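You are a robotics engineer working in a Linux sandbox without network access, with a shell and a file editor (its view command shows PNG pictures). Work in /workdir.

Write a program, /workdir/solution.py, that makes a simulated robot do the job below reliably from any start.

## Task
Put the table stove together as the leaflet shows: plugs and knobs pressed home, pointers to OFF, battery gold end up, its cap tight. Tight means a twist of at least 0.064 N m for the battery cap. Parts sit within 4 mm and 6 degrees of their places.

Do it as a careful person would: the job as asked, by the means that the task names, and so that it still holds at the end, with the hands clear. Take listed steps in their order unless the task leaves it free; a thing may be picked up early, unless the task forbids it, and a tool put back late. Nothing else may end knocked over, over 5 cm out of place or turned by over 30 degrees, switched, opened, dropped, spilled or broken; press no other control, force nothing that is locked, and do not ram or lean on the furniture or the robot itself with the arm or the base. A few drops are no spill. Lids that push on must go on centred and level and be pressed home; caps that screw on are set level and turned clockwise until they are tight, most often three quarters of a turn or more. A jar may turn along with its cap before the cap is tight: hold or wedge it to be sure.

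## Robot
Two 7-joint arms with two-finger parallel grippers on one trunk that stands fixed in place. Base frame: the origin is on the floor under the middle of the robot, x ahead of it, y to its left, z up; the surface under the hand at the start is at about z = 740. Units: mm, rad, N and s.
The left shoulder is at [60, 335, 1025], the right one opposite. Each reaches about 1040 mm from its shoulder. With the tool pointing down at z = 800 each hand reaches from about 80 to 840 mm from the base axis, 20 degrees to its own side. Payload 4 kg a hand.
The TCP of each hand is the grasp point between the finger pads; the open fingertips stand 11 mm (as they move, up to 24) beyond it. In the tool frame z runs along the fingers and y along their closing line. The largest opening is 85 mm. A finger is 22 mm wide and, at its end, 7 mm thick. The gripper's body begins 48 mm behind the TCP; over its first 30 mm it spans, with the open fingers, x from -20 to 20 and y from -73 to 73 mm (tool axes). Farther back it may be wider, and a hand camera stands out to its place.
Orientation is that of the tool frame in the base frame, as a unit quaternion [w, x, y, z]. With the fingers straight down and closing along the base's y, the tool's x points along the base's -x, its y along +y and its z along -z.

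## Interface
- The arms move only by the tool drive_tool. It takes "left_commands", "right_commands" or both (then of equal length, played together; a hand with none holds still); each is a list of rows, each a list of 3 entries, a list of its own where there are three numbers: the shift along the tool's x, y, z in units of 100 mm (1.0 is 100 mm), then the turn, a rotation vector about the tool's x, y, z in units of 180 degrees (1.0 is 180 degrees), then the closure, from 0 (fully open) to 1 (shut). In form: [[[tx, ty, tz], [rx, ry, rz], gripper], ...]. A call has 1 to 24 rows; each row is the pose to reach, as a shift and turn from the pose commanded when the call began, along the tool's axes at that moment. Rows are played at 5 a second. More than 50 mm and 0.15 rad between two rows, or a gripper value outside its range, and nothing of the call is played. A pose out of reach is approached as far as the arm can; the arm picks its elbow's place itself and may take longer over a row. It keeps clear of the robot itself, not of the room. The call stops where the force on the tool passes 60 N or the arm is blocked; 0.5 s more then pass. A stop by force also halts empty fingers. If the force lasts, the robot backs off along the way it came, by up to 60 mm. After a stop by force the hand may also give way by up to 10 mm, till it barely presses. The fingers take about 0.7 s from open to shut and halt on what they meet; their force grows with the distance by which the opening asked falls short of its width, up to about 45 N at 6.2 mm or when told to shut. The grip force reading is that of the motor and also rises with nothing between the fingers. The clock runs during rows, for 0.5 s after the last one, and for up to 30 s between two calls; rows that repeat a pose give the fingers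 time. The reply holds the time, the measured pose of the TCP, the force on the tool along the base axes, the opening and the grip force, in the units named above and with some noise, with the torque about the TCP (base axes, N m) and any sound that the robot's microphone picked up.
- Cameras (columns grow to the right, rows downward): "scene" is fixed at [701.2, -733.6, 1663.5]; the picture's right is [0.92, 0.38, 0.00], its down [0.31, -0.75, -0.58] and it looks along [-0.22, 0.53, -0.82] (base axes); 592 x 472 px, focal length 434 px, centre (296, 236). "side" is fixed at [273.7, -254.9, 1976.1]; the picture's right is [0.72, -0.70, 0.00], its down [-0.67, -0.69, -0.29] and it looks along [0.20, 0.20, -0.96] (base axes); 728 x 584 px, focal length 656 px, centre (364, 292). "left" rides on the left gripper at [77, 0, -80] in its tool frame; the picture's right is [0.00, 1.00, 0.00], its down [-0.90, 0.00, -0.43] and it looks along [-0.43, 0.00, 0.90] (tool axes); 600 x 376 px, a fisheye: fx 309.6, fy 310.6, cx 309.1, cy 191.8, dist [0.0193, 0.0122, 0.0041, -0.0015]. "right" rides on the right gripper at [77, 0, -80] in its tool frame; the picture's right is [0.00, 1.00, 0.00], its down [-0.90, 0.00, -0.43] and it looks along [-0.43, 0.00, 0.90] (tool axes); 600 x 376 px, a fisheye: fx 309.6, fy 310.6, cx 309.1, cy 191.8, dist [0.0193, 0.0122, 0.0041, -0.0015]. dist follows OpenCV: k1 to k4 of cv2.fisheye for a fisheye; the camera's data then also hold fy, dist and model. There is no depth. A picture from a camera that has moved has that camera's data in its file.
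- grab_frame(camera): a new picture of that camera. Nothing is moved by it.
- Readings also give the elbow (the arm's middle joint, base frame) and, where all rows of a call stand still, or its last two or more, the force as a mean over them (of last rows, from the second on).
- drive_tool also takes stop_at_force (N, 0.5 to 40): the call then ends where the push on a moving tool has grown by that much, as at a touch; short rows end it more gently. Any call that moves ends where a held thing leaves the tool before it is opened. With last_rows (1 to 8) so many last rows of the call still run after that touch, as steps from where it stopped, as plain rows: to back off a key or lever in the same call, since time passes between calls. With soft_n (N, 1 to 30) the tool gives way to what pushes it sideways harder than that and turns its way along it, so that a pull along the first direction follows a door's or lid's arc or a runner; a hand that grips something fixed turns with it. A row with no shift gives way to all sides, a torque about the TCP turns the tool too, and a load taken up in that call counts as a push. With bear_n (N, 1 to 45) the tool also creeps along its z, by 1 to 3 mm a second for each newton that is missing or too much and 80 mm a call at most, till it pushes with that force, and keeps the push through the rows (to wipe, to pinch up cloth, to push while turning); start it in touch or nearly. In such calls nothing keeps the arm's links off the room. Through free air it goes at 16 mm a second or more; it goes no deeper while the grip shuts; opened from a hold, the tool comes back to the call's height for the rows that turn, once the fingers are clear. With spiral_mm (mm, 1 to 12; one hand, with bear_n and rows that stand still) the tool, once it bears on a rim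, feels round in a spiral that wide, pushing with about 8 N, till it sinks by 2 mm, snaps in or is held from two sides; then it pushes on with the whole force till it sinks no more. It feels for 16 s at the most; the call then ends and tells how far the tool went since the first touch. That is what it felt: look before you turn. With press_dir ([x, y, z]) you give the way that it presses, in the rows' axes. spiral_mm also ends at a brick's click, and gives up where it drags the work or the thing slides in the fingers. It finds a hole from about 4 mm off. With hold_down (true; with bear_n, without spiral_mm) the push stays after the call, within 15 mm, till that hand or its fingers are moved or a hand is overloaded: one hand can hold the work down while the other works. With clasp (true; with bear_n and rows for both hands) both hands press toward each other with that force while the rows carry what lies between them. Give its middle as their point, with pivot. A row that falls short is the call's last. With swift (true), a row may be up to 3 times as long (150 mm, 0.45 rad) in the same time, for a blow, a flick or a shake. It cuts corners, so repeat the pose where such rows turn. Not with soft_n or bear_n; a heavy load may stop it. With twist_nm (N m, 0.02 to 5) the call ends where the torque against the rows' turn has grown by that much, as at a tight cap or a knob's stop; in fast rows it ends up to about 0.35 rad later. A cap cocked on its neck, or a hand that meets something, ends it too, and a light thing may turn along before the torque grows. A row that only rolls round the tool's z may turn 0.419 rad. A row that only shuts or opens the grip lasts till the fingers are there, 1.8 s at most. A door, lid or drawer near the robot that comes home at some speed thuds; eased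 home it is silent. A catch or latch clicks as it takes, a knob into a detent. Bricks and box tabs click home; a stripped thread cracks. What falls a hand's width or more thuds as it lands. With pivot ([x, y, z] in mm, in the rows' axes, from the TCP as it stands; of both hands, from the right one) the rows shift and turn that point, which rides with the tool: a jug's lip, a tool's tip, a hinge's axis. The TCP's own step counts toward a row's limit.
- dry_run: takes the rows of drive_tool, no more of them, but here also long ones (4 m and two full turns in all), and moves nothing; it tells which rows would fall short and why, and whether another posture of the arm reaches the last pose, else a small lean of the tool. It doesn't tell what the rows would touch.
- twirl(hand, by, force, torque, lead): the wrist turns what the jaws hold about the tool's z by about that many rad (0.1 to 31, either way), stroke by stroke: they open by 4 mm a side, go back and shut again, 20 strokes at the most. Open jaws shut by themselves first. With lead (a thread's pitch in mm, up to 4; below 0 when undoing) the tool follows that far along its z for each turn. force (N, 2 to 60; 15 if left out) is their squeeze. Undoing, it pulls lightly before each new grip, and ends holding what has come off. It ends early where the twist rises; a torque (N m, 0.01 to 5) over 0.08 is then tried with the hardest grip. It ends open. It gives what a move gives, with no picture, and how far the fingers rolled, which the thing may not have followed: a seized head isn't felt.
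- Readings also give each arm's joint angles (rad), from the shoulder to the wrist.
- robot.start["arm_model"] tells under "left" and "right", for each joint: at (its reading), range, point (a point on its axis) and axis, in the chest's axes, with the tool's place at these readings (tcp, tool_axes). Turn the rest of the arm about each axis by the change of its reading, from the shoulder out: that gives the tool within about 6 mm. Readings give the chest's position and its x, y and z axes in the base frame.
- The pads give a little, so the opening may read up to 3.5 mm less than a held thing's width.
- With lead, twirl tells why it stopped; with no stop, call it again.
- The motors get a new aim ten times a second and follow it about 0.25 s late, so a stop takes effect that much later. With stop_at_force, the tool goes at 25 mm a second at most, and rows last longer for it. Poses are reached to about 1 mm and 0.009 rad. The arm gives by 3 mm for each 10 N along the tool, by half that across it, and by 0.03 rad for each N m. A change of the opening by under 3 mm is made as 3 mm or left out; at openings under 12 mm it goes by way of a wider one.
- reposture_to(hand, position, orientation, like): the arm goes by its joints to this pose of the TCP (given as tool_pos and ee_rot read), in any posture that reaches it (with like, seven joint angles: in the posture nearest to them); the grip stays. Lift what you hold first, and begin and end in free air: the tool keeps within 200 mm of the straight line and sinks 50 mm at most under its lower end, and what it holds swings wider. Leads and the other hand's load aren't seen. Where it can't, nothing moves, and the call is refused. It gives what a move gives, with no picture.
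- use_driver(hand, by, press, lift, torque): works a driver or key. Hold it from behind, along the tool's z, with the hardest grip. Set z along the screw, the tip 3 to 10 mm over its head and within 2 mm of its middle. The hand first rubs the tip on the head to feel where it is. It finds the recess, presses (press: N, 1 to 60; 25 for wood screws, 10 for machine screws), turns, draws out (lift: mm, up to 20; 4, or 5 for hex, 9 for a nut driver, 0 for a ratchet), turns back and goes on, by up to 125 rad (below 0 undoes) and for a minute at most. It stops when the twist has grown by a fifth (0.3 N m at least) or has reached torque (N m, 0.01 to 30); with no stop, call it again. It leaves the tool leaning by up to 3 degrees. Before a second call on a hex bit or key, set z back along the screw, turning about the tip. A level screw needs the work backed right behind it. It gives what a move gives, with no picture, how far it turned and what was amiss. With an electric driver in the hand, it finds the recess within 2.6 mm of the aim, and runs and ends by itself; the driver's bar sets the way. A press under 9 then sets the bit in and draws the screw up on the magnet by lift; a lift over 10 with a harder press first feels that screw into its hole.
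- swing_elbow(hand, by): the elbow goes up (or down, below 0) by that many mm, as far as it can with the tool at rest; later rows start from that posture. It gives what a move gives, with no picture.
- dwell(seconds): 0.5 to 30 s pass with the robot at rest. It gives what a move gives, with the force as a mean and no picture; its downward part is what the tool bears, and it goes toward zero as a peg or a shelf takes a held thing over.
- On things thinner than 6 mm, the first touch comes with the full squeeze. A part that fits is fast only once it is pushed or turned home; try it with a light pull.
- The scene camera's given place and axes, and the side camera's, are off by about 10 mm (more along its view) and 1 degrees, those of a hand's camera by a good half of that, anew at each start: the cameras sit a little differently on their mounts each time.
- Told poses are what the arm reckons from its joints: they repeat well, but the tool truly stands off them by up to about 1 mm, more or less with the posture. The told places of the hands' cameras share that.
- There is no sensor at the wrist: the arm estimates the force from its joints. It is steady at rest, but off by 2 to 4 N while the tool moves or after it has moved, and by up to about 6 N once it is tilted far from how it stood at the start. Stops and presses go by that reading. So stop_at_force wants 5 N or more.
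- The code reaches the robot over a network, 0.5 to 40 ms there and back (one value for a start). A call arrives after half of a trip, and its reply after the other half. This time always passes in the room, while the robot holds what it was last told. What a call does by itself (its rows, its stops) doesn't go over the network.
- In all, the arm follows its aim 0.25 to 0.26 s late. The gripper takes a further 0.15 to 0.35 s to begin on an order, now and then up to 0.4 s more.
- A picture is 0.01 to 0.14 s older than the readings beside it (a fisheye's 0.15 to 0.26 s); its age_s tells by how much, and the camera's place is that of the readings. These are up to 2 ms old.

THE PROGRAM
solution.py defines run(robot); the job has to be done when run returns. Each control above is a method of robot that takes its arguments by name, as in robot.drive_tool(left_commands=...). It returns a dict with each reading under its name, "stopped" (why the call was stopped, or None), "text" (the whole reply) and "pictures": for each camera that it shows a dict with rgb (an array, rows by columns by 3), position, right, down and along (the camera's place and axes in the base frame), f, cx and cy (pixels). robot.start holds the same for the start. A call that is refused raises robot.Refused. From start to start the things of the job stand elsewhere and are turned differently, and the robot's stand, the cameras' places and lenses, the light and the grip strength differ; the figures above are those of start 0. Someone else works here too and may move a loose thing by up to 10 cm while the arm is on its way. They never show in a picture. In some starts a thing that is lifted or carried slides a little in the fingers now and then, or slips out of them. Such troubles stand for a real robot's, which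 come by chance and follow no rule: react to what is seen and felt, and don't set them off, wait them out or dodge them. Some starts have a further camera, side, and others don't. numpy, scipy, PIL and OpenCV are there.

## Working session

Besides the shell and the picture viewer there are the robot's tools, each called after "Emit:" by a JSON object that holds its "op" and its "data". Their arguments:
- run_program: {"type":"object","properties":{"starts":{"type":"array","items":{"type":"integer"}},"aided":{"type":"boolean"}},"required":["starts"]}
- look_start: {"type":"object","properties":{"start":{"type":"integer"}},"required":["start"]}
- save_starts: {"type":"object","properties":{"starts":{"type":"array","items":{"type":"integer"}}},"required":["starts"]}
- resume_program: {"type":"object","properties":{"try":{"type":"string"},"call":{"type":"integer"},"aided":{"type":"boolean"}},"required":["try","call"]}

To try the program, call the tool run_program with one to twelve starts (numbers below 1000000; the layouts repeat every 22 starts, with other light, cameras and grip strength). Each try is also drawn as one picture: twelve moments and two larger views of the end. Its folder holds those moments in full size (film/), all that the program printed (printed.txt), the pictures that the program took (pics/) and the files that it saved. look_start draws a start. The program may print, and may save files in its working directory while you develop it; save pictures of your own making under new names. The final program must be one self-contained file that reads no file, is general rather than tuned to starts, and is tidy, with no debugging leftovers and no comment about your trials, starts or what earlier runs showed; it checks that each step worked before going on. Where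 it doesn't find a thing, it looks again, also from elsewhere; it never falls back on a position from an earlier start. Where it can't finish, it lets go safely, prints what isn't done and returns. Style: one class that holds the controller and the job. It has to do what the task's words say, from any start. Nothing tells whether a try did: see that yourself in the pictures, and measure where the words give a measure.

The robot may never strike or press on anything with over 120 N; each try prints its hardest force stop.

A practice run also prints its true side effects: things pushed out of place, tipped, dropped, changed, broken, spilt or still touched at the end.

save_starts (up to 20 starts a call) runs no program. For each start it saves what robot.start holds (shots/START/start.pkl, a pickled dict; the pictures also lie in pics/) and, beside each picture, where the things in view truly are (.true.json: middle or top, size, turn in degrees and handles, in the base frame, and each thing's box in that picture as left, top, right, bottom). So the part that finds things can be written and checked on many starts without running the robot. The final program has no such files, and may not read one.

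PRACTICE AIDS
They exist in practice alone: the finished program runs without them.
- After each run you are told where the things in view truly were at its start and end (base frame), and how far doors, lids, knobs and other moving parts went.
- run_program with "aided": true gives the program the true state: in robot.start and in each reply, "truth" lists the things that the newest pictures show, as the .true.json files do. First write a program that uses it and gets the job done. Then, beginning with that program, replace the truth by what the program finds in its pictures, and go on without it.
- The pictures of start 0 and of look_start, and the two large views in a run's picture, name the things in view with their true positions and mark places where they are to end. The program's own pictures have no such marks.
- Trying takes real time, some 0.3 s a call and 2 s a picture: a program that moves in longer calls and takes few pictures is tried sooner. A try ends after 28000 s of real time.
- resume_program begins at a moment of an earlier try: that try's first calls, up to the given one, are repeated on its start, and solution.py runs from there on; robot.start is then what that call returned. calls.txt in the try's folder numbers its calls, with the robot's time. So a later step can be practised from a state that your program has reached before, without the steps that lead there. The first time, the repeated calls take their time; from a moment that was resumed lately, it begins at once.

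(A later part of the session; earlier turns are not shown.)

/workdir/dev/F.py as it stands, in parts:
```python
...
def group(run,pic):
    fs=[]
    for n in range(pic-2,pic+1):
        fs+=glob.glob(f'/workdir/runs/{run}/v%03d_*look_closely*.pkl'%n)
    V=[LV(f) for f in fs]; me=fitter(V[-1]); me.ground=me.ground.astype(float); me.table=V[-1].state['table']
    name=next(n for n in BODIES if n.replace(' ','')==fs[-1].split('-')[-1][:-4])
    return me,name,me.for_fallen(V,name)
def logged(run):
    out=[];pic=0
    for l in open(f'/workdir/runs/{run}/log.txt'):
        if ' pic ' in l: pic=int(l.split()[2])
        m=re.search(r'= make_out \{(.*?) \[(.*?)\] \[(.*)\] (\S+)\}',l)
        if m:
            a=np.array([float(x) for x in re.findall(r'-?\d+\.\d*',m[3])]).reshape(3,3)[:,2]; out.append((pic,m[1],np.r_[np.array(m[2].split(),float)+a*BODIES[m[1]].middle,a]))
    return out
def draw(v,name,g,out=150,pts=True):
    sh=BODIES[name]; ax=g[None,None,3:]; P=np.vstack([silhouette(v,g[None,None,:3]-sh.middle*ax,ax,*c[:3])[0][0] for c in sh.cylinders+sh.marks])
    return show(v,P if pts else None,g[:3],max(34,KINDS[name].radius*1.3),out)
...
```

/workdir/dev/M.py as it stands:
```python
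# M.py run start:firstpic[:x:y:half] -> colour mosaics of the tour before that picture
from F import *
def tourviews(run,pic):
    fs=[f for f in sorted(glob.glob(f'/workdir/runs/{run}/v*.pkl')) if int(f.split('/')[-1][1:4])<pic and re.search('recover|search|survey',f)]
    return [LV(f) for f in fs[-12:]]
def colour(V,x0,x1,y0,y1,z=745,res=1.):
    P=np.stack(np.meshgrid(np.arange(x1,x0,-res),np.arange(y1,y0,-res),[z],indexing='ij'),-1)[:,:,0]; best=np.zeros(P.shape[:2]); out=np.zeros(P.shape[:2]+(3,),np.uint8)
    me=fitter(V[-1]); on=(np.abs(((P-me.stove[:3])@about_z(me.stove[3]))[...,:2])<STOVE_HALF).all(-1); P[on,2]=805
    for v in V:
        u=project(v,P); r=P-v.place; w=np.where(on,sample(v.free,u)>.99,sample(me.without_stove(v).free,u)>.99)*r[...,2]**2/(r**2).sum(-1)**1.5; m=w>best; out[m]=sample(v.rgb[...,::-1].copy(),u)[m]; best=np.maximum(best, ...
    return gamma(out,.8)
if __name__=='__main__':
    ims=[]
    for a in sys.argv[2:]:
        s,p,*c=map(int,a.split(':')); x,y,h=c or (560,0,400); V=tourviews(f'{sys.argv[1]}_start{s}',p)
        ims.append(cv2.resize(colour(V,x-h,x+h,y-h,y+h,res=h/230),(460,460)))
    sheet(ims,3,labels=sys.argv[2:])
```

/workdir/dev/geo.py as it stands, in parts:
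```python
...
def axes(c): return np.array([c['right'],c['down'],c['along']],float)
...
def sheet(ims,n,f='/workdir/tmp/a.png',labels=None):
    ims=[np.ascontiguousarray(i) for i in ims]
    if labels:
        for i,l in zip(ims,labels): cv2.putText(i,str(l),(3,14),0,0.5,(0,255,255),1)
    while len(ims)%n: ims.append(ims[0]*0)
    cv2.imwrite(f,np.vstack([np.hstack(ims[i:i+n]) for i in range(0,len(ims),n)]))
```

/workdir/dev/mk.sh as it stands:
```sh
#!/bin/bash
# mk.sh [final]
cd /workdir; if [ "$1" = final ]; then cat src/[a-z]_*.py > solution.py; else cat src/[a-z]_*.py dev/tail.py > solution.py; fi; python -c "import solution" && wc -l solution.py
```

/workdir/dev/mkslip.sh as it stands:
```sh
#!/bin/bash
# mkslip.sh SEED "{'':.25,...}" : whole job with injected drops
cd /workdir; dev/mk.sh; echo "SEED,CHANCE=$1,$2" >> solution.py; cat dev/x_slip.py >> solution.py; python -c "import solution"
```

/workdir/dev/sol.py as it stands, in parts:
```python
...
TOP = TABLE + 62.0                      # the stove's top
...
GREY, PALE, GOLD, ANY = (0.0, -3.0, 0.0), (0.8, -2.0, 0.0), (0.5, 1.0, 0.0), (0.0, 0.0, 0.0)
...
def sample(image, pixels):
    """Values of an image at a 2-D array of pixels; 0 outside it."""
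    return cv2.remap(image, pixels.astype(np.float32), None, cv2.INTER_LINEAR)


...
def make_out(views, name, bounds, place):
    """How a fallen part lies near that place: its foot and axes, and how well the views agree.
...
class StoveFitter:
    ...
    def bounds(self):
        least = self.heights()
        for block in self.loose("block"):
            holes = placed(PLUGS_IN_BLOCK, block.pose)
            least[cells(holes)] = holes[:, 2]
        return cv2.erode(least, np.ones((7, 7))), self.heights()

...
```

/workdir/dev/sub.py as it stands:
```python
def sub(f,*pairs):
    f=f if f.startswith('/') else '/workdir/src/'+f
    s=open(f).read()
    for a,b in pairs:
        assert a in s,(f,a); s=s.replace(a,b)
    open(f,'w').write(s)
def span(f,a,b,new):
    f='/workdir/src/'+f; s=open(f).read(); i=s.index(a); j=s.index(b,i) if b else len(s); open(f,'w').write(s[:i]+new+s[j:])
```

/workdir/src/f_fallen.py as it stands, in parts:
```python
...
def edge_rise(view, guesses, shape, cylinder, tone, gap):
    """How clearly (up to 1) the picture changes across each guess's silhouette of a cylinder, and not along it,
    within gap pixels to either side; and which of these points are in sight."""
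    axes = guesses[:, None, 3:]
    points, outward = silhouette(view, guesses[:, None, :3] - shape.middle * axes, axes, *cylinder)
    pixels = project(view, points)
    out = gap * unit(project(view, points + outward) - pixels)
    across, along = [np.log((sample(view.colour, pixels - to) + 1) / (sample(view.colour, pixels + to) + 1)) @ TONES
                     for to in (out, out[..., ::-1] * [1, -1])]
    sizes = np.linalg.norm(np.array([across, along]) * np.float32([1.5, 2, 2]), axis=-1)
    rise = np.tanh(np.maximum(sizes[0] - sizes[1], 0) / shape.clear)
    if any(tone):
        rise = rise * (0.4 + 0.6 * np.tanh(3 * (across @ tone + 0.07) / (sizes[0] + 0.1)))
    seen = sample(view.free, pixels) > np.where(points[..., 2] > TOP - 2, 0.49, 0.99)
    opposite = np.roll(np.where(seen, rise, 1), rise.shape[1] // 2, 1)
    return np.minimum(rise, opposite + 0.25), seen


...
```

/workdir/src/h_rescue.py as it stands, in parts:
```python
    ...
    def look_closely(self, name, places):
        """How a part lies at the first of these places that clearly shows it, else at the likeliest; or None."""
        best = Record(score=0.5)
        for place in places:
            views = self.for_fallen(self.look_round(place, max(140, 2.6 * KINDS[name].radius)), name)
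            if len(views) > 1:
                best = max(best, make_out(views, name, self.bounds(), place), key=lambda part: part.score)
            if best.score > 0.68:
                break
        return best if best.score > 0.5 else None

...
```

```bash
cd /workdir; python dev/sumres.py runs/026_start3 runs/026_start15 | grep -i "plug" | cut -c1-500; grep -B3 "DROP spark" runs/026_start3/log.txt | cut -c1-120; grep "likely_places" runs/026_start3/log.txt | head -4| cut -c1-200; cd dev; python M.py 026 3:54:350:80:130
```

```text
 334.0 > aim spark plug
 336.7     . l 11  [543.0, 21.1, 912.1] F [0.2, -0.6, 0.1] w 17.8 q7 0.061  
 338.0     . l 2  [542.2, 20.7, 911.7] F [0.8, 0.5, 0.2] w 0.0 q7 0.063  
 338.0 DROP spark plug
 162.9   = likely_places ([ 797.27 -192.6   757.71] [361.   192.55 762.33] [365.55 -82.65 769.31] [ 334.48 -233.57  765.14])
 389.2   = likely_places ([481.45  50.22 828.78] [734.1   44.61 770.85] [572.1    3.78 823.97] [ 831.79 -167.03  783.01] [760.61 241.88 778.69])
 630.0   = likely_places ([483.08  50.92 821.7 ] [648.62 634.07 759.01] [734.49  43.46 760.87] [ 273.27 -145.65  759.4 ] [688.92 219.84 784.05])
 884.3   = likely_places ([518.06 326.97 813.  ])
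```

View /workdir/tmp/a.png

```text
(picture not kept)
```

```bash
cd /workdir/dev; cat > q.py <<'E'
from F import *
ims=[];lab=[]
for s,p in (3,57),(3,91):
    run=f'026_start{s}'; me,name,V=group(run,p); g=next(x[2] for x in logged(run) if x[0]==p)
    r=make_out(V,name,me.bounds(),g[:3]); print(g,r.foot,r.axes[:,2],r.score)
    for i in range(3): ims.append(draw(V[i],name,g,out=250,pts=i==0)); lab.append(f'{s}:{p}')
sheet(ims,6,labels=lab)
E
python q.py
```

```text
[479.44  53.92 829.5    0.    -0.    -1.  ] [479.68  53.82 851.5 ] [-0.  0. -1.] 0.3506277734228655
[483.11  53.92 821.51  -0.05  -0.04   1.  ] [482.    53.09 802.  ] [0. 0. 1.] 0.5428694065149616
```

View /workdir/tmp/a.png

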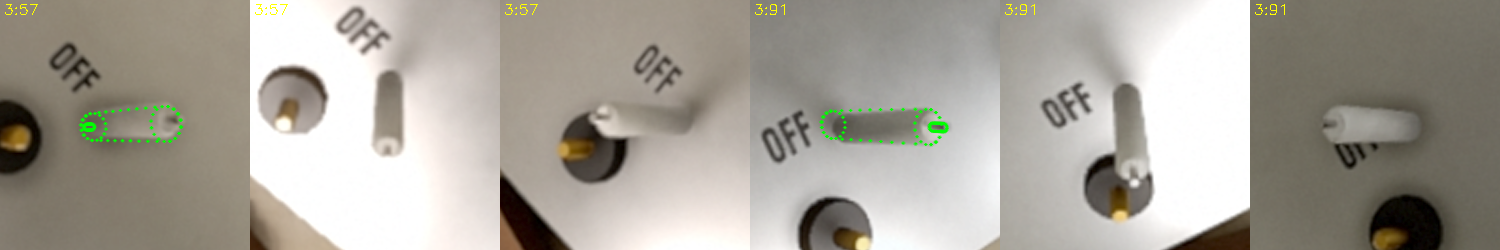

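```bash
cd /workdir/dev; cat > q2.py <<'E'
from sub import *
sub('f_fallen.py',("""    if any(tone):
        rise = rise * (0.4 + 0.6 * np.tanh(3 * (across @ tone + 0.07) / (sizes[0] + 0.1)))
    seen = sample(view.free, pixels) > np.where(points[..., 2] > TOP - 2, 0.49, 0.99)
""","""    free = sample(view.free, pixels)
    if any(tone):
        like_stove = (free < 0.99) & (tone in (PALE, GREY))
        rise *= np.where(like_stove, 1, 0.4 + 0.6 * np.tanh(3 * (across @ tone + 0.07) / (sizes[0] + 0.1)))
    seen = free > np.where(points[..., 2] > TOP - 2, 0.49, 0.99)
"""))
E
python q2.py; cat > q.py <<'E'
from F import *
for s,p in (3,57),(3,91),(3,63),(1,61),(1,76),(17,37),(1,70),(3,103):
    run=f'026_start{s}'; me,name,V=group(run,p); g=next(x[2] for x in logged(run) if x[0]==p)
    r=make_out(V,name,me.bounds(),g[:3]); print(s,p,r.foot,r.axes[:,2],round(r.score,2))
E
python q.py
```

```text
3 57 [482.88  52.94 799.85] [-0.   -0.01  1.  ] 1.04
3 91 [481.92  53.08 802.  ] [0. 0. 1.] 1.12
3 63 [583.07  -5.14 847.35] [-0.23 -0.38 -0.89] 0.51
1 61 [584.98 151.92 817.  ] [0. 0. 1.] 1.06
1 76 [568.03 -89.27 821.  ] [ 1. -0.  0.] 0.53
17 37 [456.38  73.47 806.  ] [ 0.67 -0.74  0.  ] 1.02
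1 70 [721.25 156.16 744.  ] [-0.07 -1.    0.  ] 0.35
3 103 [725.16 229.86 744.  ] [-0.83 -0.56  0.  ] 0.4
```

```bash
cd /workdir/dev; python - <<'E'
from sub import *
sub('h_rescue.py',("best = Record(score=0.5)","best = none = Record(score=0.55)"),("return best if best.score > 0.5 else None","return None if best is none else best"))
E
cd ..; cp -r src bak/src_027; dev/mkslip.sh 2 "{'':.25,'spark plug':.35}"
```

```text
1752 solution.py
```

Emit:
{"op": "run_program", "data": {"starts": [2,4,5,6,7,8,9,10,11,12,13,14], "aided": true}}

```text
start 2: the program ran to its end; ended at 1141 s after 556 calls; force stops 0; side effects: none; picture: runs/027_start2/film.png
truly, at the start (base frame, mm): table stove middle [540.0, 87.0, 789.0], turned -90.0 degrees; burner throat middle [833.0, -163.0, 754.0], turned 154.0 degrees; drip tray middle [375.0, 527.0, 746.0], turned -97.0 degrees; big burner head middle [734.0, 282.0, 751.0], turned -92.0 degrees; big burner cap middle [817.0, 390.0, 746.0], turned 93.0 degrees; round pan rest middle [597.0, 479.0, 772.0], turned 73.0 degrees; chrome knob ring middle [370.0, 241.0, 743.0], turned -88.0 degrees; burner throat middle [765.0, -182.0, 754.0], turned 102.0 degrees; drip tray middle [392.0, -326.0, 746.0], turned 113.0 degrees; small burner head middle [794.0, -46.0, 751.0], turned -127.0 degrees; small burner cap middle [774.0, -265.0, 746.0], turned 123.0 degrees; round pan rest middle [595.0, -306.0, 772.0], turned -91.0 degrees; chrome knob ring middle [316.0, -16.0, 743.0], turned -101.0 degrees; simmer cap middle [734.0, 114.0, 749.0], turned 18.0 degrees; ignition battery middle [350.0, -187.0, 765.0], turned 25.0 degrees; spark plug middle [338.0, 134.0, 770.0], turned -83.0 degrees
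truly, at the end (base frame, mm): table stove middle [540.0, 87.0, 789.0], turned -90.0 degrees; burner throat middle [570.0, 220.0, 816.0], turned -76.0 degrees; drip tray middle [569.0, 221.0, 808.0], turned -141.0 degrees; big burner head middle [570.0, 221.0, 831.0], turned -107.0 degrees; big burner cap middle [570.0, 221.0, 843.0], turned 79.0 degrees; round pan rest middle [571.0, 221.0, 834.0], turned 0.0 degrees; chrome knob ring middle [442.0, 55.0, 805.0], turned -118.0 degrees; burner throat middle [571.0, -20.0, 816.0], turned 116.0 degrees; drip tray middle [570.0, -20.0, 808.0], turned 97.0 degrees; small burner head middle [571.0, -20.0, 831.0], turned -112.0 degrees; small burner cap middle [571.0, -20.0, 843.0], turned 153.0 degrees; round pan rest middle [570.0, -21.0, 834.0], turned -90.0 degrees; chrome knob ring middle [313.0, 36.0, 754.0], turned -76.0 degrees; simmer cap middle [570.0, 221.0, 850.0], turned 18.0 degrees; ignition battery middle [350.0, -187.0, 765.0], turned 25.0 degrees; spark plug middle [613.0, -20.0, 809.0], turned -142.0 degrees
Mishap: dropped throat.
Mishap: dropped chrome ring.
Stopped, since no chrome ring was found. Not done: chrome ring, knob, knob, battery, battery cap.

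start 4: the program ran to its end; ended at 1572 s after 694 calls; force stops 0; side effects: none; picture: runs/027_start4/film.png
truly, at the start (base frame, mm): table stove middle [505.0, 42.0, 789.0], turned -90.0 degrees; burner throat middle [686.0, 84.0, 754.0], turned -173.0 degrees; drip tray middle [349.0, 502.0, 746.0], turned 56.0 degrees; big burner head middle [695.0, 172.0, 751.0], turned -80.0 degrees; big burner cap middle [690.0, 295.0, 746.0], turned -88.0 degrees; round pan rest middle [642.0, 489.0, 772.0], turned 30.0 degrees; chrome knob ring middle [263.0, 201.0, 743.0], turned 38.0 degrees; burner throat middle [765.0, 41.0, 754.0], turned 80.0 degrees; drip tray middle [364.0, -323.0, 746.0], turned -61.0 degrees; small burner head middle [758.0, -134.0, 751.0], turned 176.0 degrees; small burner cap middle [739.0, -234.0, 746.0], turned -17.0 degrees; round pan rest middle [619.0, -378.0, 772.0], turned -9.0 degrees; chrome knob ring middle [284.0, -104.0, 743.0], turned 54.0 degrees; simmer cap middle [784.0, 143.0, 749.0], turned -54.0 degrees; ignition battery middle [327.0, -164.0, 765.0], turned 63.0 degrees; spark plug middle [298.0, 111.0, 770.0], turned -89.0 degrees
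truly, at the end (base frame, mm): table stove middle [505.0, 42.0, 789.0], turned -90.0 degrees; burner throat middle [536.0, -65.0, 816.0], turned 172.0 degrees; drip tray middle [536.0, 175.0, 808.0], turned 11.0 degrees; big burner head middle [537.0, 174.0, 831.0], turned -80.0 degrees; big burner cap middle [690.0, 295.0, 746.0], turned -88.0 degrees; round pan rest middle [642.0, 489.0, 772.0], turned 30.0 degrees; chrome knob ring middle [263.0, 201.0, 743.0], turned 38.0 degrees; burner throat middle [536.0, 174.0, 816.0], turned 50.0 degrees; drip tray middle [535.0, -65.0, 808.0], turned 28.0 degrees; small burner head middle [490.0, -91.0, 816.0], turned 177.0 degrees; small burner cap middle [739.0, -234.0, 746.0], turned -17.0 degrees; round pan rest middle [619.0, -378.0, 772.0], turned -9.0 degrees; chrome knob ring middle [284.0, -104.0, 743.0], turned 54.0 degrees; simmer cap middle [784.0, 143.0, 749.0], turned -54.0 degrees; ignition battery middle [327.0, -164.0, 765.0], turned 63.0 degrees; spark plug middle [577.0, -66.0, 809.0], turned 23.0 degrees
Mishap: dropped spark plug.
Mishap: dropped spark plug.
Mishap: dropped drip tray.
Mishap: dropped small head.
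Mishap: the fingers met something 13 mm above their place on the small head.
Mishap: the fingers met something 13 mm above their place on the small head.
Mishap: the fingers met something 13 mm above their place on the small head.
Mishap: the fingers met something 13 mm above their place on the small head.
Mishap: the fingers met something 13 mm above their place on the small head.
Mishap: the fingers met something 12 mm above their place on the small head.
Stopped, since the small head could not be mounted. Not done: small head, big cap, small cap, simmer cap, pan rest, pan rest, chrome ring, chrome ring, knob, knob, battery, battery cap.

start 5: the program ran to its end; ended at 700 s after 245 calls; force stops 0; side effects: none; picture: runs/027_start5/film.png
truly, at the start (base frame, mm): table stove middle [480.0, 30.0, 789.0], turned -90.0 degrees; burner throat middle [714.0, 56.0, 754.0], turned 15.0 degrees; drip tray middle [342.0, 458.0, 746.0], turned -108.0 degrees; big burner head middle [680.0, 179.0, 751.0], turned -99.0 degrees; big burner cap middle [695.0, 312.0, 746.0], turned -69.0 degrees; round pan rest middle [605.0, 491.0, 772.0], turned -76.0 degrees; chrome knob ring middle [286.0, 168.0, 743.0], turned -88.0 degrees; burner throat middle [776.0, -187.0, 754.0], turned -160.0 degrees; drip tray middle [277.0, -324.0, 746.0], turned 177.0 degrees; small burner head middle [684.0, -151.0, 751.0], turned 126.0 degrees; small burner cap middle [671.0, -313.0, 746.0], turned -18.0 degrees; round pan rest middle [520.0, -368.0, 772.0], turned -99.0 degrees; chrome knob ring middle [296.0, -102.0, 743.0], turned 113.0 degrees; simmer cap middle [772.0, 333.0, 749.0], turned -70.0 degrees; ignition battery middle [268.0, 338.0, 765.0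], turned 81.0 degrees; spark plug middle [296.0, 85.0, 770.0], turned -89.0 degrees
truly, at the end (base frame, mm): table stove middle [480.0, 30.0, 789.0], turned -90.0 degrees; burner throat middle [510.0, 162.0, 816.0], turned 30.0 degrees; drip tray middle [342.0, 458.0, 746.0], turned -108.0 degrees; big burner head middle [680.0, 179.0, 751.0], turned -99.0 degrees; big burner cap middle [695.0, 312.0, 746.0], turned -69.0 degrees; round pan rest middle [605.0, 491.0, 772.0], turned -76.0 degrees; chrome knob ring middle [286.0, 168.0, 743.0], turned -88.0 degrees; burner throat middle [631.0, -290.0, 759.0], turned -78.0 degrees; drip tray middle [277.0, -324.0, 746.0], turned 177.0 degrees; small burner head middle [687.0, -149.0, 751.0], turned 130.0 degrees; small burner cap middle [672.0, -314.0, 746.0], turned -18.0 degrees; round pan rest middle [520.0, -368.0, 772.0], turned -99.0 degrees; chrome knob ring middle [296.0, -102.0, 743.0], turned 113.0 degrees; simmer cap middle [772.0, 333.0, 749.0], turned -70.0 degrees; ignition battery middle [268.0, 338.0, 765.0], turned 81.0 degrees; spark plug middle [296.0, 85.0, 770.0], turned -89.0 degrees
Mishap: dropped throat.
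Stopped, since no throat was found. Not done: throat, spark plug, spark plug, drip tray, drip tray, big head, small head, big cap, small cap, simmer cap, pan rest, pan rest, chrome ring, chrome ring, knob, knob, battery, battery cap.

start 6: the program ran to its end; ended at 1791 s after 811 calls; force stops 0; side effects: none; picture: runs/027_start6/film.png
truly, at the start (base frame, mm): table stove middle [540.0, 38.0, 789.0], turned -90.0 degrees; burner throat middle [742.0, 60.0, 754.0], turned -112.0 degrees; drip tray middle [408.0, 409.0, 746.0], turned -94.0 degrees; big burner head middle [776.0, 187.0, 751.0], turned 113.0 degrees; big burner cap middle [768.0, 312.0, 746.0], turned 107.0 degrees; round pan rest middle [686.0, 530.0, 772.0], turned 47.0 degrees; chrome knob ring middle [621.0, 339.0, 743.0], turned -14.0 degrees; burner throat middle [706.0, -93.0, 754.0], turned 86.0 degrees; drip tray middle [450.0, -330.0, 746.0], turned 60.0 degrees; small burner head middle [782.0, -162.0, 751.0], turned -118.0 degrees; small burner cap middle [836.0, -253.0, 746.0], turned 134.0 degrees; round pan rest middle [661.0, -435.0, 772.0], turned 180.0 degrees; chrome knob ring middle [365.0, -179.0, 743.0], turned 175.0 degrees; simmer cap middle [779.0, -38.0, 749.0], turned -108.0 degrees; ignition battery middle [344.0, 217.0, 765.0], turned 65.0 degrees; spark plug middle [341.0, 139.0, 770.0], turned -105.0 degrees
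truly, at the end (base frame, mm): table stove middle [540.0, 38.0, 789.0], turned -90.0 degrees; burner throat middle [570.0, 171.0, 816.0], turned -112.0 degrees; drip tray middle [569.0, 170.0, 808.0], turned -124.0 degrees; big burner head middle [570.0, 171.0, 831.0], turned 113.0 degrees; big burner cap middle [570.0, 171.0, 843.0], turned 91.0 degrees; round pan rest middle [571.0, 171.0, 834.0], turned 0.0 degrees; chrome knob ring middle [534.0, 249.0, 814.0], turned 3.0 degrees; burner throat middle [571.0, -69.0, 816.0], turned 102.0 degrees; drip tray middle [571.0, -69.0, 808.0], turned 78.0 degrees; small burner head middle [571.0, -69.0, 831.0], turned -103.0 degrees; small burner cap middle [571.0, -69.0, 843.0], turned 161.0 degrees; round pan rest middle [571.0, -69.0, 834.0], turned 90.0 degrees; chrome knob ring middle [442.0, 5.0, 805.0], turned -125.0 degrees; simmer cap middle [570.0, 171.0, 850.0], turned -79.0 degrees; ignition battery middle [344.0, 217.0, 765.0], turned 65.0 degrees; spark plug middle [613.0, -70.0, 809.0], turned -144.0 degrees
Mishap: dropped throat.
Mishap: dropped throat.
Mishap: dropped drip tray.
Mishap: dropped small cap.
Mishap: dropped pan rest.
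Mishap: dropped chrome ring.
Stopped, since no chrome ring was found. Not done: chrome ring, knob, knob, battery, battery cap.

start 7: the program ran to its end; ended at 2379 s after 991 calls; force stops 0; side effects: none; picture: runs/027_start7/film.png
truly, at the start (base frame, mm): table stove middle [540.0, -12.0, 789.0], turned -90.0 degrees; burner throat middle [834.0, -21.0, 754.0], turned 24.0 degrees; drip tray middle [388.0, 436.0, 746.0], turned -178.0 degrees; big burner head middle [747.0, 128.0, 751.0], turned -89.0 degrees; big burner cap middle [740.0, 244.0, 746.0], turned -9.0 degrees; round pan rest middle [612.0, 424.0, 772.0], turned 14.0 degrees; chrome knob ring middle [357.0, 286.0, 743.0], turned -98.0 degrees; burner throat middle [737.0, -45.0, 754.0], turned 153.0 degrees; drip tray middle [386.0, -485.0, 746.0], turned -117.0 degrees; small burner head middle [728.0, -227.0, 751.0], turned -93.0 degrees; small burner cap middle [732.0, 33.0, 746.0], turned 79.0 degrees; round pan rest middle [777.0, -419.0, 772.0], turned -124.0 degrees; chrome knob ring middle [436.0, -321.0, 743.0], turned -117.0 degrees; simmer cap middle [804.0, -255.0, 749.0], turned 179.0 degrees; ignition battery middle [515.0, 288.0, 765.0], turned -148.0 degrees; spark plug middle [333.0, 65.0, 770.0], turned -66.0 degrees
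truly, at the end (base frame, mm): table stove middle [540.0, -12.0, 789.0], turned -90.0 degrees; burner throat middle [570.0, 121.0, 816.0], turned 55.0 degrees; drip tray middle [569.0, 121.0, 808.0], turned 138.0 degrees; big burner head middle [571.0, 121.0, 831.0], turned -90.0 degrees; big burner cap middle [571.0, 122.0, 843.0], turned -25.0 degrees; round pan rest middle [571.0, 121.0, 834.0], turned 0.0 degrees; chrome knob ring middle [442.0, 45.0, 805.0], turned -113.0 degrees; burner throat middle [571.0, -119.0, 816.0], turned 140.0 degrees; drip tray middle [570.0, -121.0, 808.0], turned -56.0 degrees; small burner head middle [571.0, -119.0, 831.0], turned -78.0 degrees; small burner cap middle [571.0, -119.0, 843.0], turned 51.0 degrees; round pan rest middle [570.0, -120.0, 834.0], turned -90.0 degrees; chrome knob ring middle [442.0, -45.0, 806.0], turned 131.0 degrees; simmer cap middle [570.0, 122.0, 850.0], turned 21.0 degrees; ignition battery middle [515.0, 288.0, 765.0], turned -148.0 degrees; spark plug middle [613.0, -120.0, 809.0], turned -155.0 degrees
Mishap: the right hand was stopped: stopped in row 4 (right hand): the held thing left the tool; the commanded pose is now the measured one.
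Mishap: the left hand was stopped: stopped in row 6 (left hand): the held thing left the tool; the commanded pose is now the measured one.
Mishap: dropped chrome ring.
Mishap: dropped knob.
Mishap: the knob is not seen on its seat.
Mishap: the knob did not go onto its seat.
Mishap: the knob did not go onto its seat.
Mishap: the knob did not go onto its seat.
Mishap: the knob did not go onto its seat.
Mishap: the knob did not go onto its seat.
Stopped, since the knob could not be mounted. Not done: knob, knob, battery, battery cap.

start 8: the program ran to its end; ended at 1573 s after 735 calls; force stops 0; side effects: none; picture: runs/027_start8/film.png
truly, at the start (base frame, mm): table stove middle [540.0, 87.0, 789.0], turned -90.0 degrees; burner throat middle [835.0, 418.0, 754.0], turned -136.0 degrees; drip tray middle [375.0, 545.0, 746.0], turned -3.0 degrees; big burner head middle [751.0, 281.0, 751.0], turned 169.0 degrees; big burner cap middle [705.0, 430.0, 746.0], turned -20.0 degrees; round pan rest middle [560.0, 484.0, 772.0], turned -89.0 degrees; chrome knob ring middle [366.0, 219.0, 743.0], turned -2.0 degrees; burner throat middle [815.0, 65.0, 754.0], turned 17.0 degrees; drip tray middle [402.0, -351.0, 746.0], turned -174.0 degrees; small burner head middle [541.0, -221.0, 751.0], turned -8.0 degrees; small burner cap middle [769.0, -109.0, 746.0], turned -113.0 degrees; round pan rest middle [836.0, -273.0, 772.0], turned 168.0 degrees; chrome knob ring middle [355.0, -78.0, 743.0], turned -118.0 degrees; simmer cap middle [773.0, 189.0, 749.0], turned -55.0 degrees; ignition battery middle [299.0, 136.0, 765.0], turned -41.0 degrees; spark plug middle [367.0, 146.0, 770.0], turned -86.0 degrees
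truly, at the end (base frame, mm): table stove middle [540.0, 87.0, 789.0], turned -90.0 degrees; burner throat middle [570.0, 220.0, 816.0], turned -149.0 degrees; drip tray middle [570.0, 219.0, 808.0], turned -47.0 degrees; big burner head middle [569.0, 221.0, 831.0], turned 150.0 degrees; big burner cap middle [569.0, 221.0, 843.0], turned -49.0 degrees; round pan rest middle [569.0, 221.0, 834.0], turned -180.0 degrees; chrome knob ring middle [442.0, 145.0, 805.0], turned -33.0 degrees; burner throat middle [570.0, -20.0, 816.0], turned 3.0 degrees; drip tray middle [570.0, -19.0, 808.0], turned 174.0 degrees; small burner head middle [570.0, -20.0, 831.0], turned -29.0 degrees; small burner cap middle [570.0, -21.0, 843.0], turned -98.0 degrees; round pan rest middle [569.0, -20.0, 834.0], turned 180.0 degrees; chrome knob ring middle [442.0, 56.0, 805.0], turned 122.0 degrees; simmer cap middle [568.0, 221.0, 850.0], turned -53.0 degrees; ignition battery middle [445.0, -80.0, 809.0], turned -167.0 degrees; spark plug middle [612.0, -20.0, 809.0], turned -25.0 degrees
Mishap: dropped big head.
Mishap: dropped small head.
Mishap: dropped simmer cap.
Mishap: dropped knob.
Mishap: dropped battery.
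The stove is put together.

start 9: the program ran to its end; ended at 1788 s after 820 calls; force stops 0; side effects: none; picture: runs/027_start9/film.png
truly, at the start (base frame, mm): table stove middle [490.0, 37.0, 789.0], turned -90.0 degrees; burner throat middle [670.0, 81.0, 754.0], turned 102.0 degrees; drip tray middle [336.0, 484.0, 746.0], turned -91.0 degrees; big burner head middle [714.0, 185.0, 751.0], turned 135.0 degrees; big burner cap middle [763.0, 372.0, 746.0], turned 172.0 degrees; round pan rest middle [540.0, 492.0, 772.0], turned 76.0 degrees; chrome knob ring middle [282.0, 328.0, 743.0], turned -22.0 degrees; burner throat middle [756.0, 13.0, 754.0], turned -176.0 degrees; drip tray middle [347.0, -340.0, 746.0], turned -97.0 degrees; small burner head middle [675.0, -6.0, 751.0], turned 69.0 degrees; small burner cap middle [689.0, -129.0, 746.0], turned -18.0 degrees; round pan rest middle [559.0, -358.0, 772.0], turned -71.0 degrees; chrome knob ring middle [295.0, -56.0, 743.0], turned -73.0 degrees; simmer cap middle [633.0, 328.0, 749.0], turned -143.0 degrees; ignition battery middle [306.0, -210.0, 765.0], turned 67.0 degrees; spark plug middle [260.0, 133.0, 770.0], turned -83.0 degrees
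truly, at the end (base frame, mm): table stove middle [490.0, 37.0, 789.0], turned -90.0 degrees; burner throat middle [521.0, 170.0, 816.0], turned 102.0 degrees; drip tray middle [520.0, 172.0, 808.0], turned -135.0 degrees; big burner head middle [521.0, 170.0, 831.0], turned 135.0 degrees; big burner cap middle [520.0, 171.0, 843.0], turned 157.0 degrees; round pan rest middle [521.0, 171.0, 834.0], turned 180.0 degrees; chrome knob ring middle [393.0, 95.0, 805.0], turned -52.0 degrees; burner throat middle [520.0, -69.0, 816.0], turned 179.0 degrees; drip tray middle [520.0, -69.0, 808.0], turned -101.0 degrees; small burner head middle [521.0, -70.0, 831.0], turned 39.0 degrees; small burner cap middle [521.0, -69.0, 843.0], turned -8.0 degrees; round pan rest middle [520.0, -68.0, 834.0], turned 0.0 degrees; chrome knob ring middle [392.0, 5.0, 805.0], turned -73.0 degrees; simmer cap middle [520.0, 171.0, 850.0], turned 172.0 degrees; ignition battery middle [395.0, -130.0, 809.0], turned -11.0 degrees; spark plug middle [563.0, -70.0, 809.0], turned -26.0 degrees
Mishap: dropped throat.
Mishap: dropped spark plug.
Mishap: dropped drip tray.
Mishap: dropped small cap.
Mishap: dropped pan rest.
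Mishap: dropped battery.
Mishap: dropped battery cap.
The stove is put together.

start 10: the program ran to its end; ended at 1236 s after 602 calls; force stops 0; side effects: none; picture: runs/027_start10/film.png
truly, at the start (base frame, mm): table stove middle [475.0, -25.0, 789.0], turned -89.0 degrees; burner throat middle [673.0, 23.0, 754.0], turned -64.0 degrees; drip tray middle [324.0, 347.0, 746.0], turned 97.0 degrees; big burner head middle [761.0, 22.0, 751.0], turned 79.0 degrees; big burner cap middle [739.0, 203.0, 746.0], turned -152.0 degrees; round pan rest middle [693.0, 406.0, 772.0], turned -35.0 degrees; chrome knob ring middle [282.0, 137.0, 743.0], turned -22.0 degrees; burner throat middle [646.0, 143.0, 754.0], turned -13.0 degrees; drip tray middle [307.0, -490.0, 746.0], turned -8.0 degrees; small burner head middle [667.0, -238.0, 751.0], turned 170.0 degrees; small burner cap middle [663.0, -413.0, 746.0], turned 83.0 degrees; round pan rest middle [534.0, -570.0, 772.0], turned 19.0 degrees; chrome knob ring middle [294.0, -209.0, 743.0], turned -101.0 degrees; simmer cap middle [675.0, -139.0, 749.0], turned -26.0 degrees; ignition battery middle [379.0, -381.0, 765.0], turned 9.0 degrees; spark plug middle [278.0, -22.0, 770.0], turned -81.0 degrees
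truly, at the end (base frame, mm): table stove middle [475.0, -25.0, 789.0], turned -89.0 degrees; burner throat middle [506.0, -132.0, 816.0], turned -95.0 degrees; drip tray middle [504.0, 107.0, 808.0], turned 89.0 degrees; big burner head middle [504.0, 108.0, 831.0], turned 94.0 degrees; big burner cap middle [503.0, 107.0, 843.0], turned -167.0 degrees; round pan rest middle [505.0, 107.0, 834.0], turned -89.0 degrees; chrome knob ring middle [376.0, 31.0, 805.0], turned -7.0 degrees; burner throat middle [504.0, 107.0, 816.0], turned -44.0 degrees; drip tray middle [507.0, -133.0, 808.0], turned 20.0 degrees; small burner head middle [506.0, -132.0, 831.0], turned -175.0 degrees; small burner cap middle [507.0, -132.0, 843.0], turned 128.0 degrees; round pan rest middle [506.0, -131.0, 834.0], turned 91.0 degrees; chrome knob ring middle [377.0, -59.0, 805.0], turned -26.0 degrees; simmer cap middle [503.0, 107.0, 850.0], turned 4.0 degrees; ignition battery middle [383.0, -194.0, 809.0], turned 88.0 degrees; spark plug middle [549.0, -132.0, 809.0], turned -155.0 degrees
Mishap: dropped drip tray.
Mishap: dropped battery.
The stove is put together.

start 11: the program ran to its end; ended at 1200 s after 576 calls; force stops 0; side effects: none; picture: runs/027_start11/film.png
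truly, at the start (base frame, mm): table stove middle [490.0, -62.0, 789.0], turned -90.0 degrees; burner throat middle [618.0, 242.0, 754.0], turned 170.0 degrees; drip tray middle [422.0, 352.0, 746.0], turned 44.0 degrees; big burner head middle [749.0, 70.0, 751.0], turned -95.0 degrees; big burner cap middle [751.0, 202.0, 746.0], turned -29.0 degrees; round pan rest middle [669.0, 406.0, 772.0], turned -37.0 degrees; chrome knob ring middle [280.0, 75.0, 743.0], turned -104.0 degrees; burner throat middle [720.0, -72.0, 754.0], turned -146.0 degrees; drip tray middle [364.0, -475.0, 746.0], turned 100.0 degrees; small burner head middle [718.0, -175.0, 751.0], turned -26.0 degrees; small burner cap middle [712.0, -368.0, 746.0], turned 71.0 degrees; round pan rest middle [558.0, -420.0, 772.0], turned -90.0 degrees; chrome knob ring middle [293.0, -152.0, 743.0], turned -20.0 degrees; simmer cap middle [789.0, -198.0, 749.0], turned -19.0 degrees; ignition battery middle [334.0, 135.0, 765.0], turned 153.0 degrees; spark plug middle [311.0, -4.0, 770.0], turned -93.0 degrees
truly, at the end (base frame, mm): table stove middle [490.0, -62.0, 789.0], turned -90.0 degrees; burner throat middle [520.0, 70.0, 816.0], turned -161.0 degrees; drip tray middle [519.0, 71.0, 808.0], turned -3.0 degrees; big burner head middle [520.0, 70.0, 831.0], turned -109.0 degrees; big burner cap middle [520.0, 69.0, 843.0], turned -44.0 degrees; round pan rest middle [519.0, 70.0, 834.0], turned -90.0 degrees; chrome knob ring middle [392.0, -5.0, 805.0], turned -119.0 degrees; burner throat middle [519.0, -170.0, 816.0], turned -146.0 degrees; drip tray middle [519.0, -170.0, 808.0], turned 161.0 degrees; small burner head middle [519.0, -170.0, 831.0], turned 116.0 degrees; small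 burner cap middle [518.0, -170.0, 843.0], turned 86.0 degrees; round pan rest middle [519.0, -169.0, 834.0], turned 0.0 degrees; chrome knob ring middle [392.0, -95.0, 805.0], turned -36.0 degrees; simmer cap middle [520.0, 70.0, 850.0], turned 23.0 degrees; ignition battery middle [395.0, -229.0, 809.0], turned 174.0 degrees; spark plug middle [563.0, -170.0, 809.0], turned -154.0 degrees
Mishap: dropped small head.
Mishap: dropped simmer cap.
The stove is put together.

start 12: the program ran to its end; ended at 1535 s after 714 calls; force stops 0; side effects: none; picture: runs/027_start12/film.png
truly, at the start (base frame, mm): table stove middle [490.0, 38.0, 789.0], turned -90.0 degrees; burner throat middle [537.0, 337.0, 754.0], turned -101.0 degrees; drip tray middle [366.0, 430.0, 746.0], turned -94.0 degrees; big burner head middle [698.0, 186.0, 751.0], turned -91.0 degrees; big burner cap middle [758.0, 399.0, 746.0], turned -134.0 degrees; round pan rest middle [563.0, 524.0, 772.0], turned -77.0 degrees; chrome knob ring middle [309.0, 199.0, 743.0], turned -72.0 degrees; burner throat middle [767.0, -217.0, 754.0], turned -164.0 degrees; drip tray middle [368.0, -422.0, 746.0], turned -33.0 degrees; small burner head middle [670.0, -101.0, 751.0], turned -75.0 degrees; small burner cap middle [669.0, -210.0, 746.0], turned -11.0 degrees; round pan rest middle [710.0, -377.0, 772.0], turned 28.0 degrees; chrome knob ring middle [310.0, -89.0, 743.0], turned 176.0 degrees; simmer cap middle [654.0, 259.0, 749.0], turned -121.0 degrees; ignition battery middle [255.0, -60.0, 765.0], turned 62.0 degrees; spark plug middle [276.0, 82.0, 770.0], turned -88.0 degrees
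truly, at the end (base frame, mm): table stove middle [490.0, 38.0, 789.0], turned -90.0 degrees; burner throat middle [521.0, 170.0, 816.0], turned -178.0 degrees; drip tray middle [518.0, 171.0, 808.0], turned 162.0 degrees; big burner head middle [521.0, 171.0, 831.0], turned -146.0 degrees; big burner cap middle [522.0, 171.0, 843.0], turned 148.0 degrees; round pan rest middle [520.0, 172.0, 834.0], turned 0.0 degrees; chrome knob ring middle [392.0, 5.0, 805.0], turned -103.0 degrees; burner throat middle [520.0, -69.0, 816.0], turned -150.0 degrees; drip tray middle [519.0, -69.0, 808.0], turned 11.0 degrees; small burner head middle [520.0, -70.0, 831.0], turned -61.0 degrees; small burner cap middle [520.0, -70.0, 843.0], turned 4.0 degrees; round pan rest middle [519.0, -69.0, 834.0], turned 90.0 degrees; chrome knob ring middle [310.0, -75.0, 743.0], turned -168.0 degrees; simmer cap middle [522.0, 171.0, 850.0], turned -136.0 degrees; ignition battery middle [255.0, -60.0, 765.0], turned 62.0 degrees; spark plug middle [563.0, -70.0, 809.0], turned -112.0 degrees
Mishap: dropped drip tray.
Mishap: dropped big head.
Mishap: dropped big cap.
Mishap: the left hand was stopped: stopped in row 5 (left hand): the held thing left the tool; the commanded pose is now the measured one.
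Mishap: dropped chrome ring.
Stopped, since no chrome ring was found. Not done: chrome ring, knob, knob, battery, battery cap.

start 13: the program ran to its end; ended at 1648 s after 757 calls; force stops 0; side effects: none; picture: runs/027_start13/film.png
truly, at the start (base frame, mm): table stove middle [490.0, 37.0, 789.0], turned -90.0 degrees; burner throat middle [700.0, 107.0, 754.0], turned -99.0 degrees; drip tray middle [301.0, 440.0, 746.0], turned -169.0 degrees; big burner head middle [687.0, 271.0, 751.0], turned 179.0 degrees; big burner cap middle [788.0, 381.0, 746.0], turned 136.0 degrees; round pan rest middle [526.0, 393.0, 772.0], turned -83.0 degrees; chrome knob ring middle [316.0, 194.0, 743.0], turned -19.0 degrees; burner throat middle [678.0, 33.0, 754.0], turned -87.0 degrees; drip tray middle [449.0, -397.0, 746.0], turned 164.0 degrees; small burner head middle [687.0, -75.0, 751.0], turned -118.0 degrees; small burner cap middle [711.0, -235.0, 746.0], turned -97.0 degrees; round pan rest middle [711.0, -397.0, 772.0], turned -105.0 degrees; chrome knob ring middle [305.0, -121.0, 743.0], turned -47.0 degrees; simmer cap middle [800.0, 272.0, 749.0], turned -15.0 degrees; ignition battery middle [264.0, 192.0, 765.0], turned 92.0 degrees; spark plug middle [309.0, 123.0, 770.0], turned -95.0 degrees
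truly, at the end (base frame, mm): table stove middle [490.0, 37.0, 789.0], turned -90.0 degrees; burner throat middle [520.0, 170.0, 816.0], turned -93.0 degrees; drip tray middle [518.0, 171.0, 808.0], turned 118.0 degrees; big burner head middle [520.0, 169.0, 831.0], turned -62.0 degrees; big burner cap middle [519.0, 170.0, 843.0], turned 121.0 degrees; round pan rest middle [520.0, 170.0, 834.0], turned 180.0 degrees; chrome knob ring middle [392.0, 6.0, 805.0], turned -79.0 degrees; burner throat middle [520.0, -70.0, 816.0], turned -95.0 degrees; drip tray middle [519.0, -70.0, 808.0], turned -169.0 degrees; small burner head middle [521.0, -71.0, 831.0], turned -103.0 degrees; small burner cap middle [521.0, -70.0, 843.0], turned -83.0 degrees; round pan rest middle [521.0, -71.0, 834.0], turned -90.0 degrees; chrome knob ring middle [304.0, -121.0, 743.0], turned -43.0 degrees; simmer cap middle [519.0, 170.0, 850.0], turned -159.0 degrees; ignition battery middle [264.0, 192.0, 765.0], turned 92.0 degrees; spark plug middle [562.0, -70.0, 809.0], turned -153.0 degrees
Mishap: the left hand was stopped: stopped in row 4 (left hand): the held thing left the tool; the commanded pose is now the measured one.
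Mishap: dropped spark plug.
Mishap: dropped big head.
Mishap: dropped simmer cap.
Mishap: dropped chrome ring.
Stopped, since no chrome ring was found. Not done: chrome ring, knob, knob, battery, battery cap.

start 14: the program ran to its end; ended at 1868 s after 853 calls; force stops 0; side effects: none; picture: runs/027_start14/film.png
truly, at the start (base frame, mm): table stove middle [534.0, 26.0, 789.0], turned -88.0 degrees; burner throat middle [757.0, 194.0, 754.0], turned 113.0 degrees; drip tray middle [371.0, 425.0, 746.0], turned -157.0 degrees; big burner head middle [737.0, 86.0, 751.0], turned 76.0 degrees; big burner cap middle [666.0, 346.0, 746.0], turned 33.0 degrees; round pan rest middle [621.0, 562.0, 772.0], turned 44.0 degrees; chrome knob ring middle [344.0, 223.0, 743.0], turned 2.0 degrees; burner throat middle [727.0, -46.0, 754.0], turned -79.0 degrees; drip tray middle [434.0, -343.0, 746.0], turned -86.0 degrees; small burner head middle [755.0, -118.0, 751.0], turned -20.0 degrees; small burner cap middle [753.0, -205.0, 746.0], turned -97.0 degrees; round pan rest middle [649.0, -371.0, 772.0], turned -160.0 degrees; chrome knob ring middle [328.0, -124.0, 743.0], turned 61.0 degrees; simmer cap middle [819.0, -253.0, 749.0], turned -13.0 degrees; ignition battery middle [298.0, 175.0, 765.0], turned -108.0 degrees; spark plug middle [355.0, 79.0, 770.0], turned -92.0 degrees
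truly, at the end (base frame, mm): table stove middle [534.0, 26.0, 789.0], turned -88.0 degrees; burner throat middle [560.0, 160.0, 816.0], turned 103.0 degrees; drip tray middle [559.0, 159.0, 808.0], turned 170.0 degrees; big burner head middle [560.0, 160.0, 831.0], turned 76.0 degrees; big burner cap middle [559.0, 160.0, 843.0], turned -12.0 degrees; round pan rest middle [560.0, 161.0, 834.0], turned 2.0 degrees; chrome knob ring middle [434.0, 80.0, 805.0], turned 32.0 degrees; burner throat middle [568.0, -80.0, 816.0], turned -37.0 degrees; drip tray middle [567.0, -81.0, 808.0], turned -76.0 degrees; small burner head middle [568.0, -80.0, 831.0], turned 34.0 degrees; small burner cap middle [568.0, -80.0, 843.0], turned -59.0 degrees; round pan rest middle [568.0, -79.0, 834.0], turned -88.0 degrees; chrome knob ring middle [437.0, -10.0, 805.0], turned 60.0 degrees; simmer cap middle [558.0, 161.0, 850.0], turned 105.0 degrees; ignition battery middle [444.0, -144.0, 809.0], turned -115.0 degrees; spark plug middle [610.0, -79.0, 809.0], turned -156.0 degrees
Mishap: dropped throat.
Mishap: dropped spark plug.
Mishap: dropped drip tray.
Mishap: dropped small head.
Mishap: dropped small cap.
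Mishap: dropped simmer cap.
Mishap: dropped knob.
Mishap: dropped knob.
The stove is put together.
```

```bash
cd /workdir; dev/mk.sh final
python dev/sumres.py -a runs/027_start{2,6,12,13,7} | grep "CHROME\|KNOB" | cut -c1-400; python dev/sumres.py -a runs/027_start{5,4} | grep "THROAT\|SMALL HEAD" | cut -c1-400; for s in 2 6 12 13 5; do echo $s; tac runs/027_start$s/log.txt | sed '/DROP/q' | tac | grep "likely_places\|= make_out" | head -3 | sed 's/\[\[.*\] \[.*\] \[/[/' | cut -c1-170; done
```

```text
1680 solution.py
   CHROME RING @640 T95... | p107(315,36,750)t29 s.52..
   CHROME RING @1334 T173...... T203...... T233...... !!@1782.6'no chrome ring was found')
   CHROME RING @1054 T149.....
   CHROME RING @1182 T155.. | p164(305,-121,740)t0 s.51..
   CHROME RING @838 T118.. | p127(425,-296,740)t0 s.56...
   KNOB @1069 T160 | p163(422,147,802)t0 s.95 T180 | p183(443,46,809)t0 s.52..... !!@1480.0'the knob did not go onto its seat') T215. | p221(339,-205,740)t0 s1.00 !!@1697.2'the knob did not go onto its seat') T238 | p241(441,46,809)t0 s.53 | p244(338,-206,740)t0 s.99 !!@1916.8'the knob did not go onto its seat') T261 | p264(442,46,809)t0 s.51 | p267(339,-206,740)t0 s.97 !!@2137.7'the knob did not 
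_start5 THROAT @118 T30..... T57..... T84... !!@687.4'no throat was found')
   SMALL HEAD @933 T131 | p134(490,-91,803)t0 s1.11 !!@1033.4'the fingers met something 13 mm above their place on t T148 | p151(490,-91,803)t0 s1.13 !!@1135.9'the fingers met something 13 mm above their place on t T165 | p168(490,-91,803)t0 s1.12 !!@1237.8'the fingers met something 13 mm above their place on t T182 | p185(490,-91,803)t0 s1.14 !!@1341.0'the fingers met something 13 mm above their 
2
 692.5   = likely_places ([502.92 244.16 830.23] [637.95 -27.85 829.76] [536.52  58.41 830.31] [311.53  35.79 754.87] [504.71   5.35 829.  ])
 731.4   = make_out {chrome ring [511.25 221.75 826.95] [-0.92  0.    0.38]] 0.24}
 741.5   = make_out {chrome ring [632.48 -21.93 809.  ] [0. 0. 1.]] 0.24}
6
1385.5   = likely_places ([581.68 240.77 830.47] [566.88 101.68 829.37] [532.52 249.45 816.31] [621.55 -44.89 828.65] [ 539.46 -132.71  826.73])
1427.9   = make_out {chrome ring [586.23 231.55 832.35] [-0.93  0.    0.38]] 0.32}
1437.6   = make_out {chrome ring [555.61  91.61 825.72] [-0.94  0.    0.35]] 0.20}
12
1106.6   = likely_places ([309.24 -74.22 744.74] [451.68 -53.72 829.58] [ 537.9  -138.33  829.76] [529.22 245.37 822.58] [1016.84  680.05  756.46])
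1146.0   = make_out {chrome ring [309.93 -75.02 740.  ] [0. 0. 1.]] 0.47}
1156.6   = make_out {chrome ring [452.8  -71.43 828.54] [-0.93  0.    0.36]] 0.39}
13
1235.2   = likely_places ([ 504.09 -140.86  830.4 ] [452.48 -55.35 829.39] [ 304.79 -122.6   745.92] [497.78  96.69 823.52] [1019.6   712.71  756.73])
1273.2   = make_out {chrome ring [ 492.16 -127.35  829.61] [-0.87  0.    0.49]] 0.25}
1283.2   = make_out {chrome ring [453.2  -76.36 828.83] [-0.93  0.    0.35]] 0.37}
5
 170.0   = likely_places ([ 631.32 -290.48  759.58] [ 300.42 -102.97  764.01] [ 638.5  -156.28  760.47] [ 980.85 -648.3   764.02] [ 372.62 -130.46  850.51])
 213.6   = make_out {throat [ 645.08 -286.93  759.  ] [-1.   -0.    0.  ]] 0.48}
 239.5   = make_out {throat [ 296.95 -113.87  775.  ] [-0.    0.   -1.  ]] 0.11}
```

```bash
cd /workdir/dev; cat > V.py <<'E'
# V.py run start:pic ... larger close views
from F import *
ims=[];lab=[]
for a in sys.argv[2:]:
    s,p=map(int,a.split(':')); run=f'{sys.argv[1]}_start{s}'; me,name,V=group(run,p); g=next(x[2] for x in logged(run) if x[0]==p)
    for i in range(3): ims.append(draw(V[min(i,len(V)-1)],name,g,out=230,pts=i==0)); lab.append(a if i==0 else '')
sheet(ims,6,labels=lab)
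E
python V.py 027 12:152 13:164 2:107 6:182 5:33 7:127 7:183 4:134
```

```text
(no output)
```

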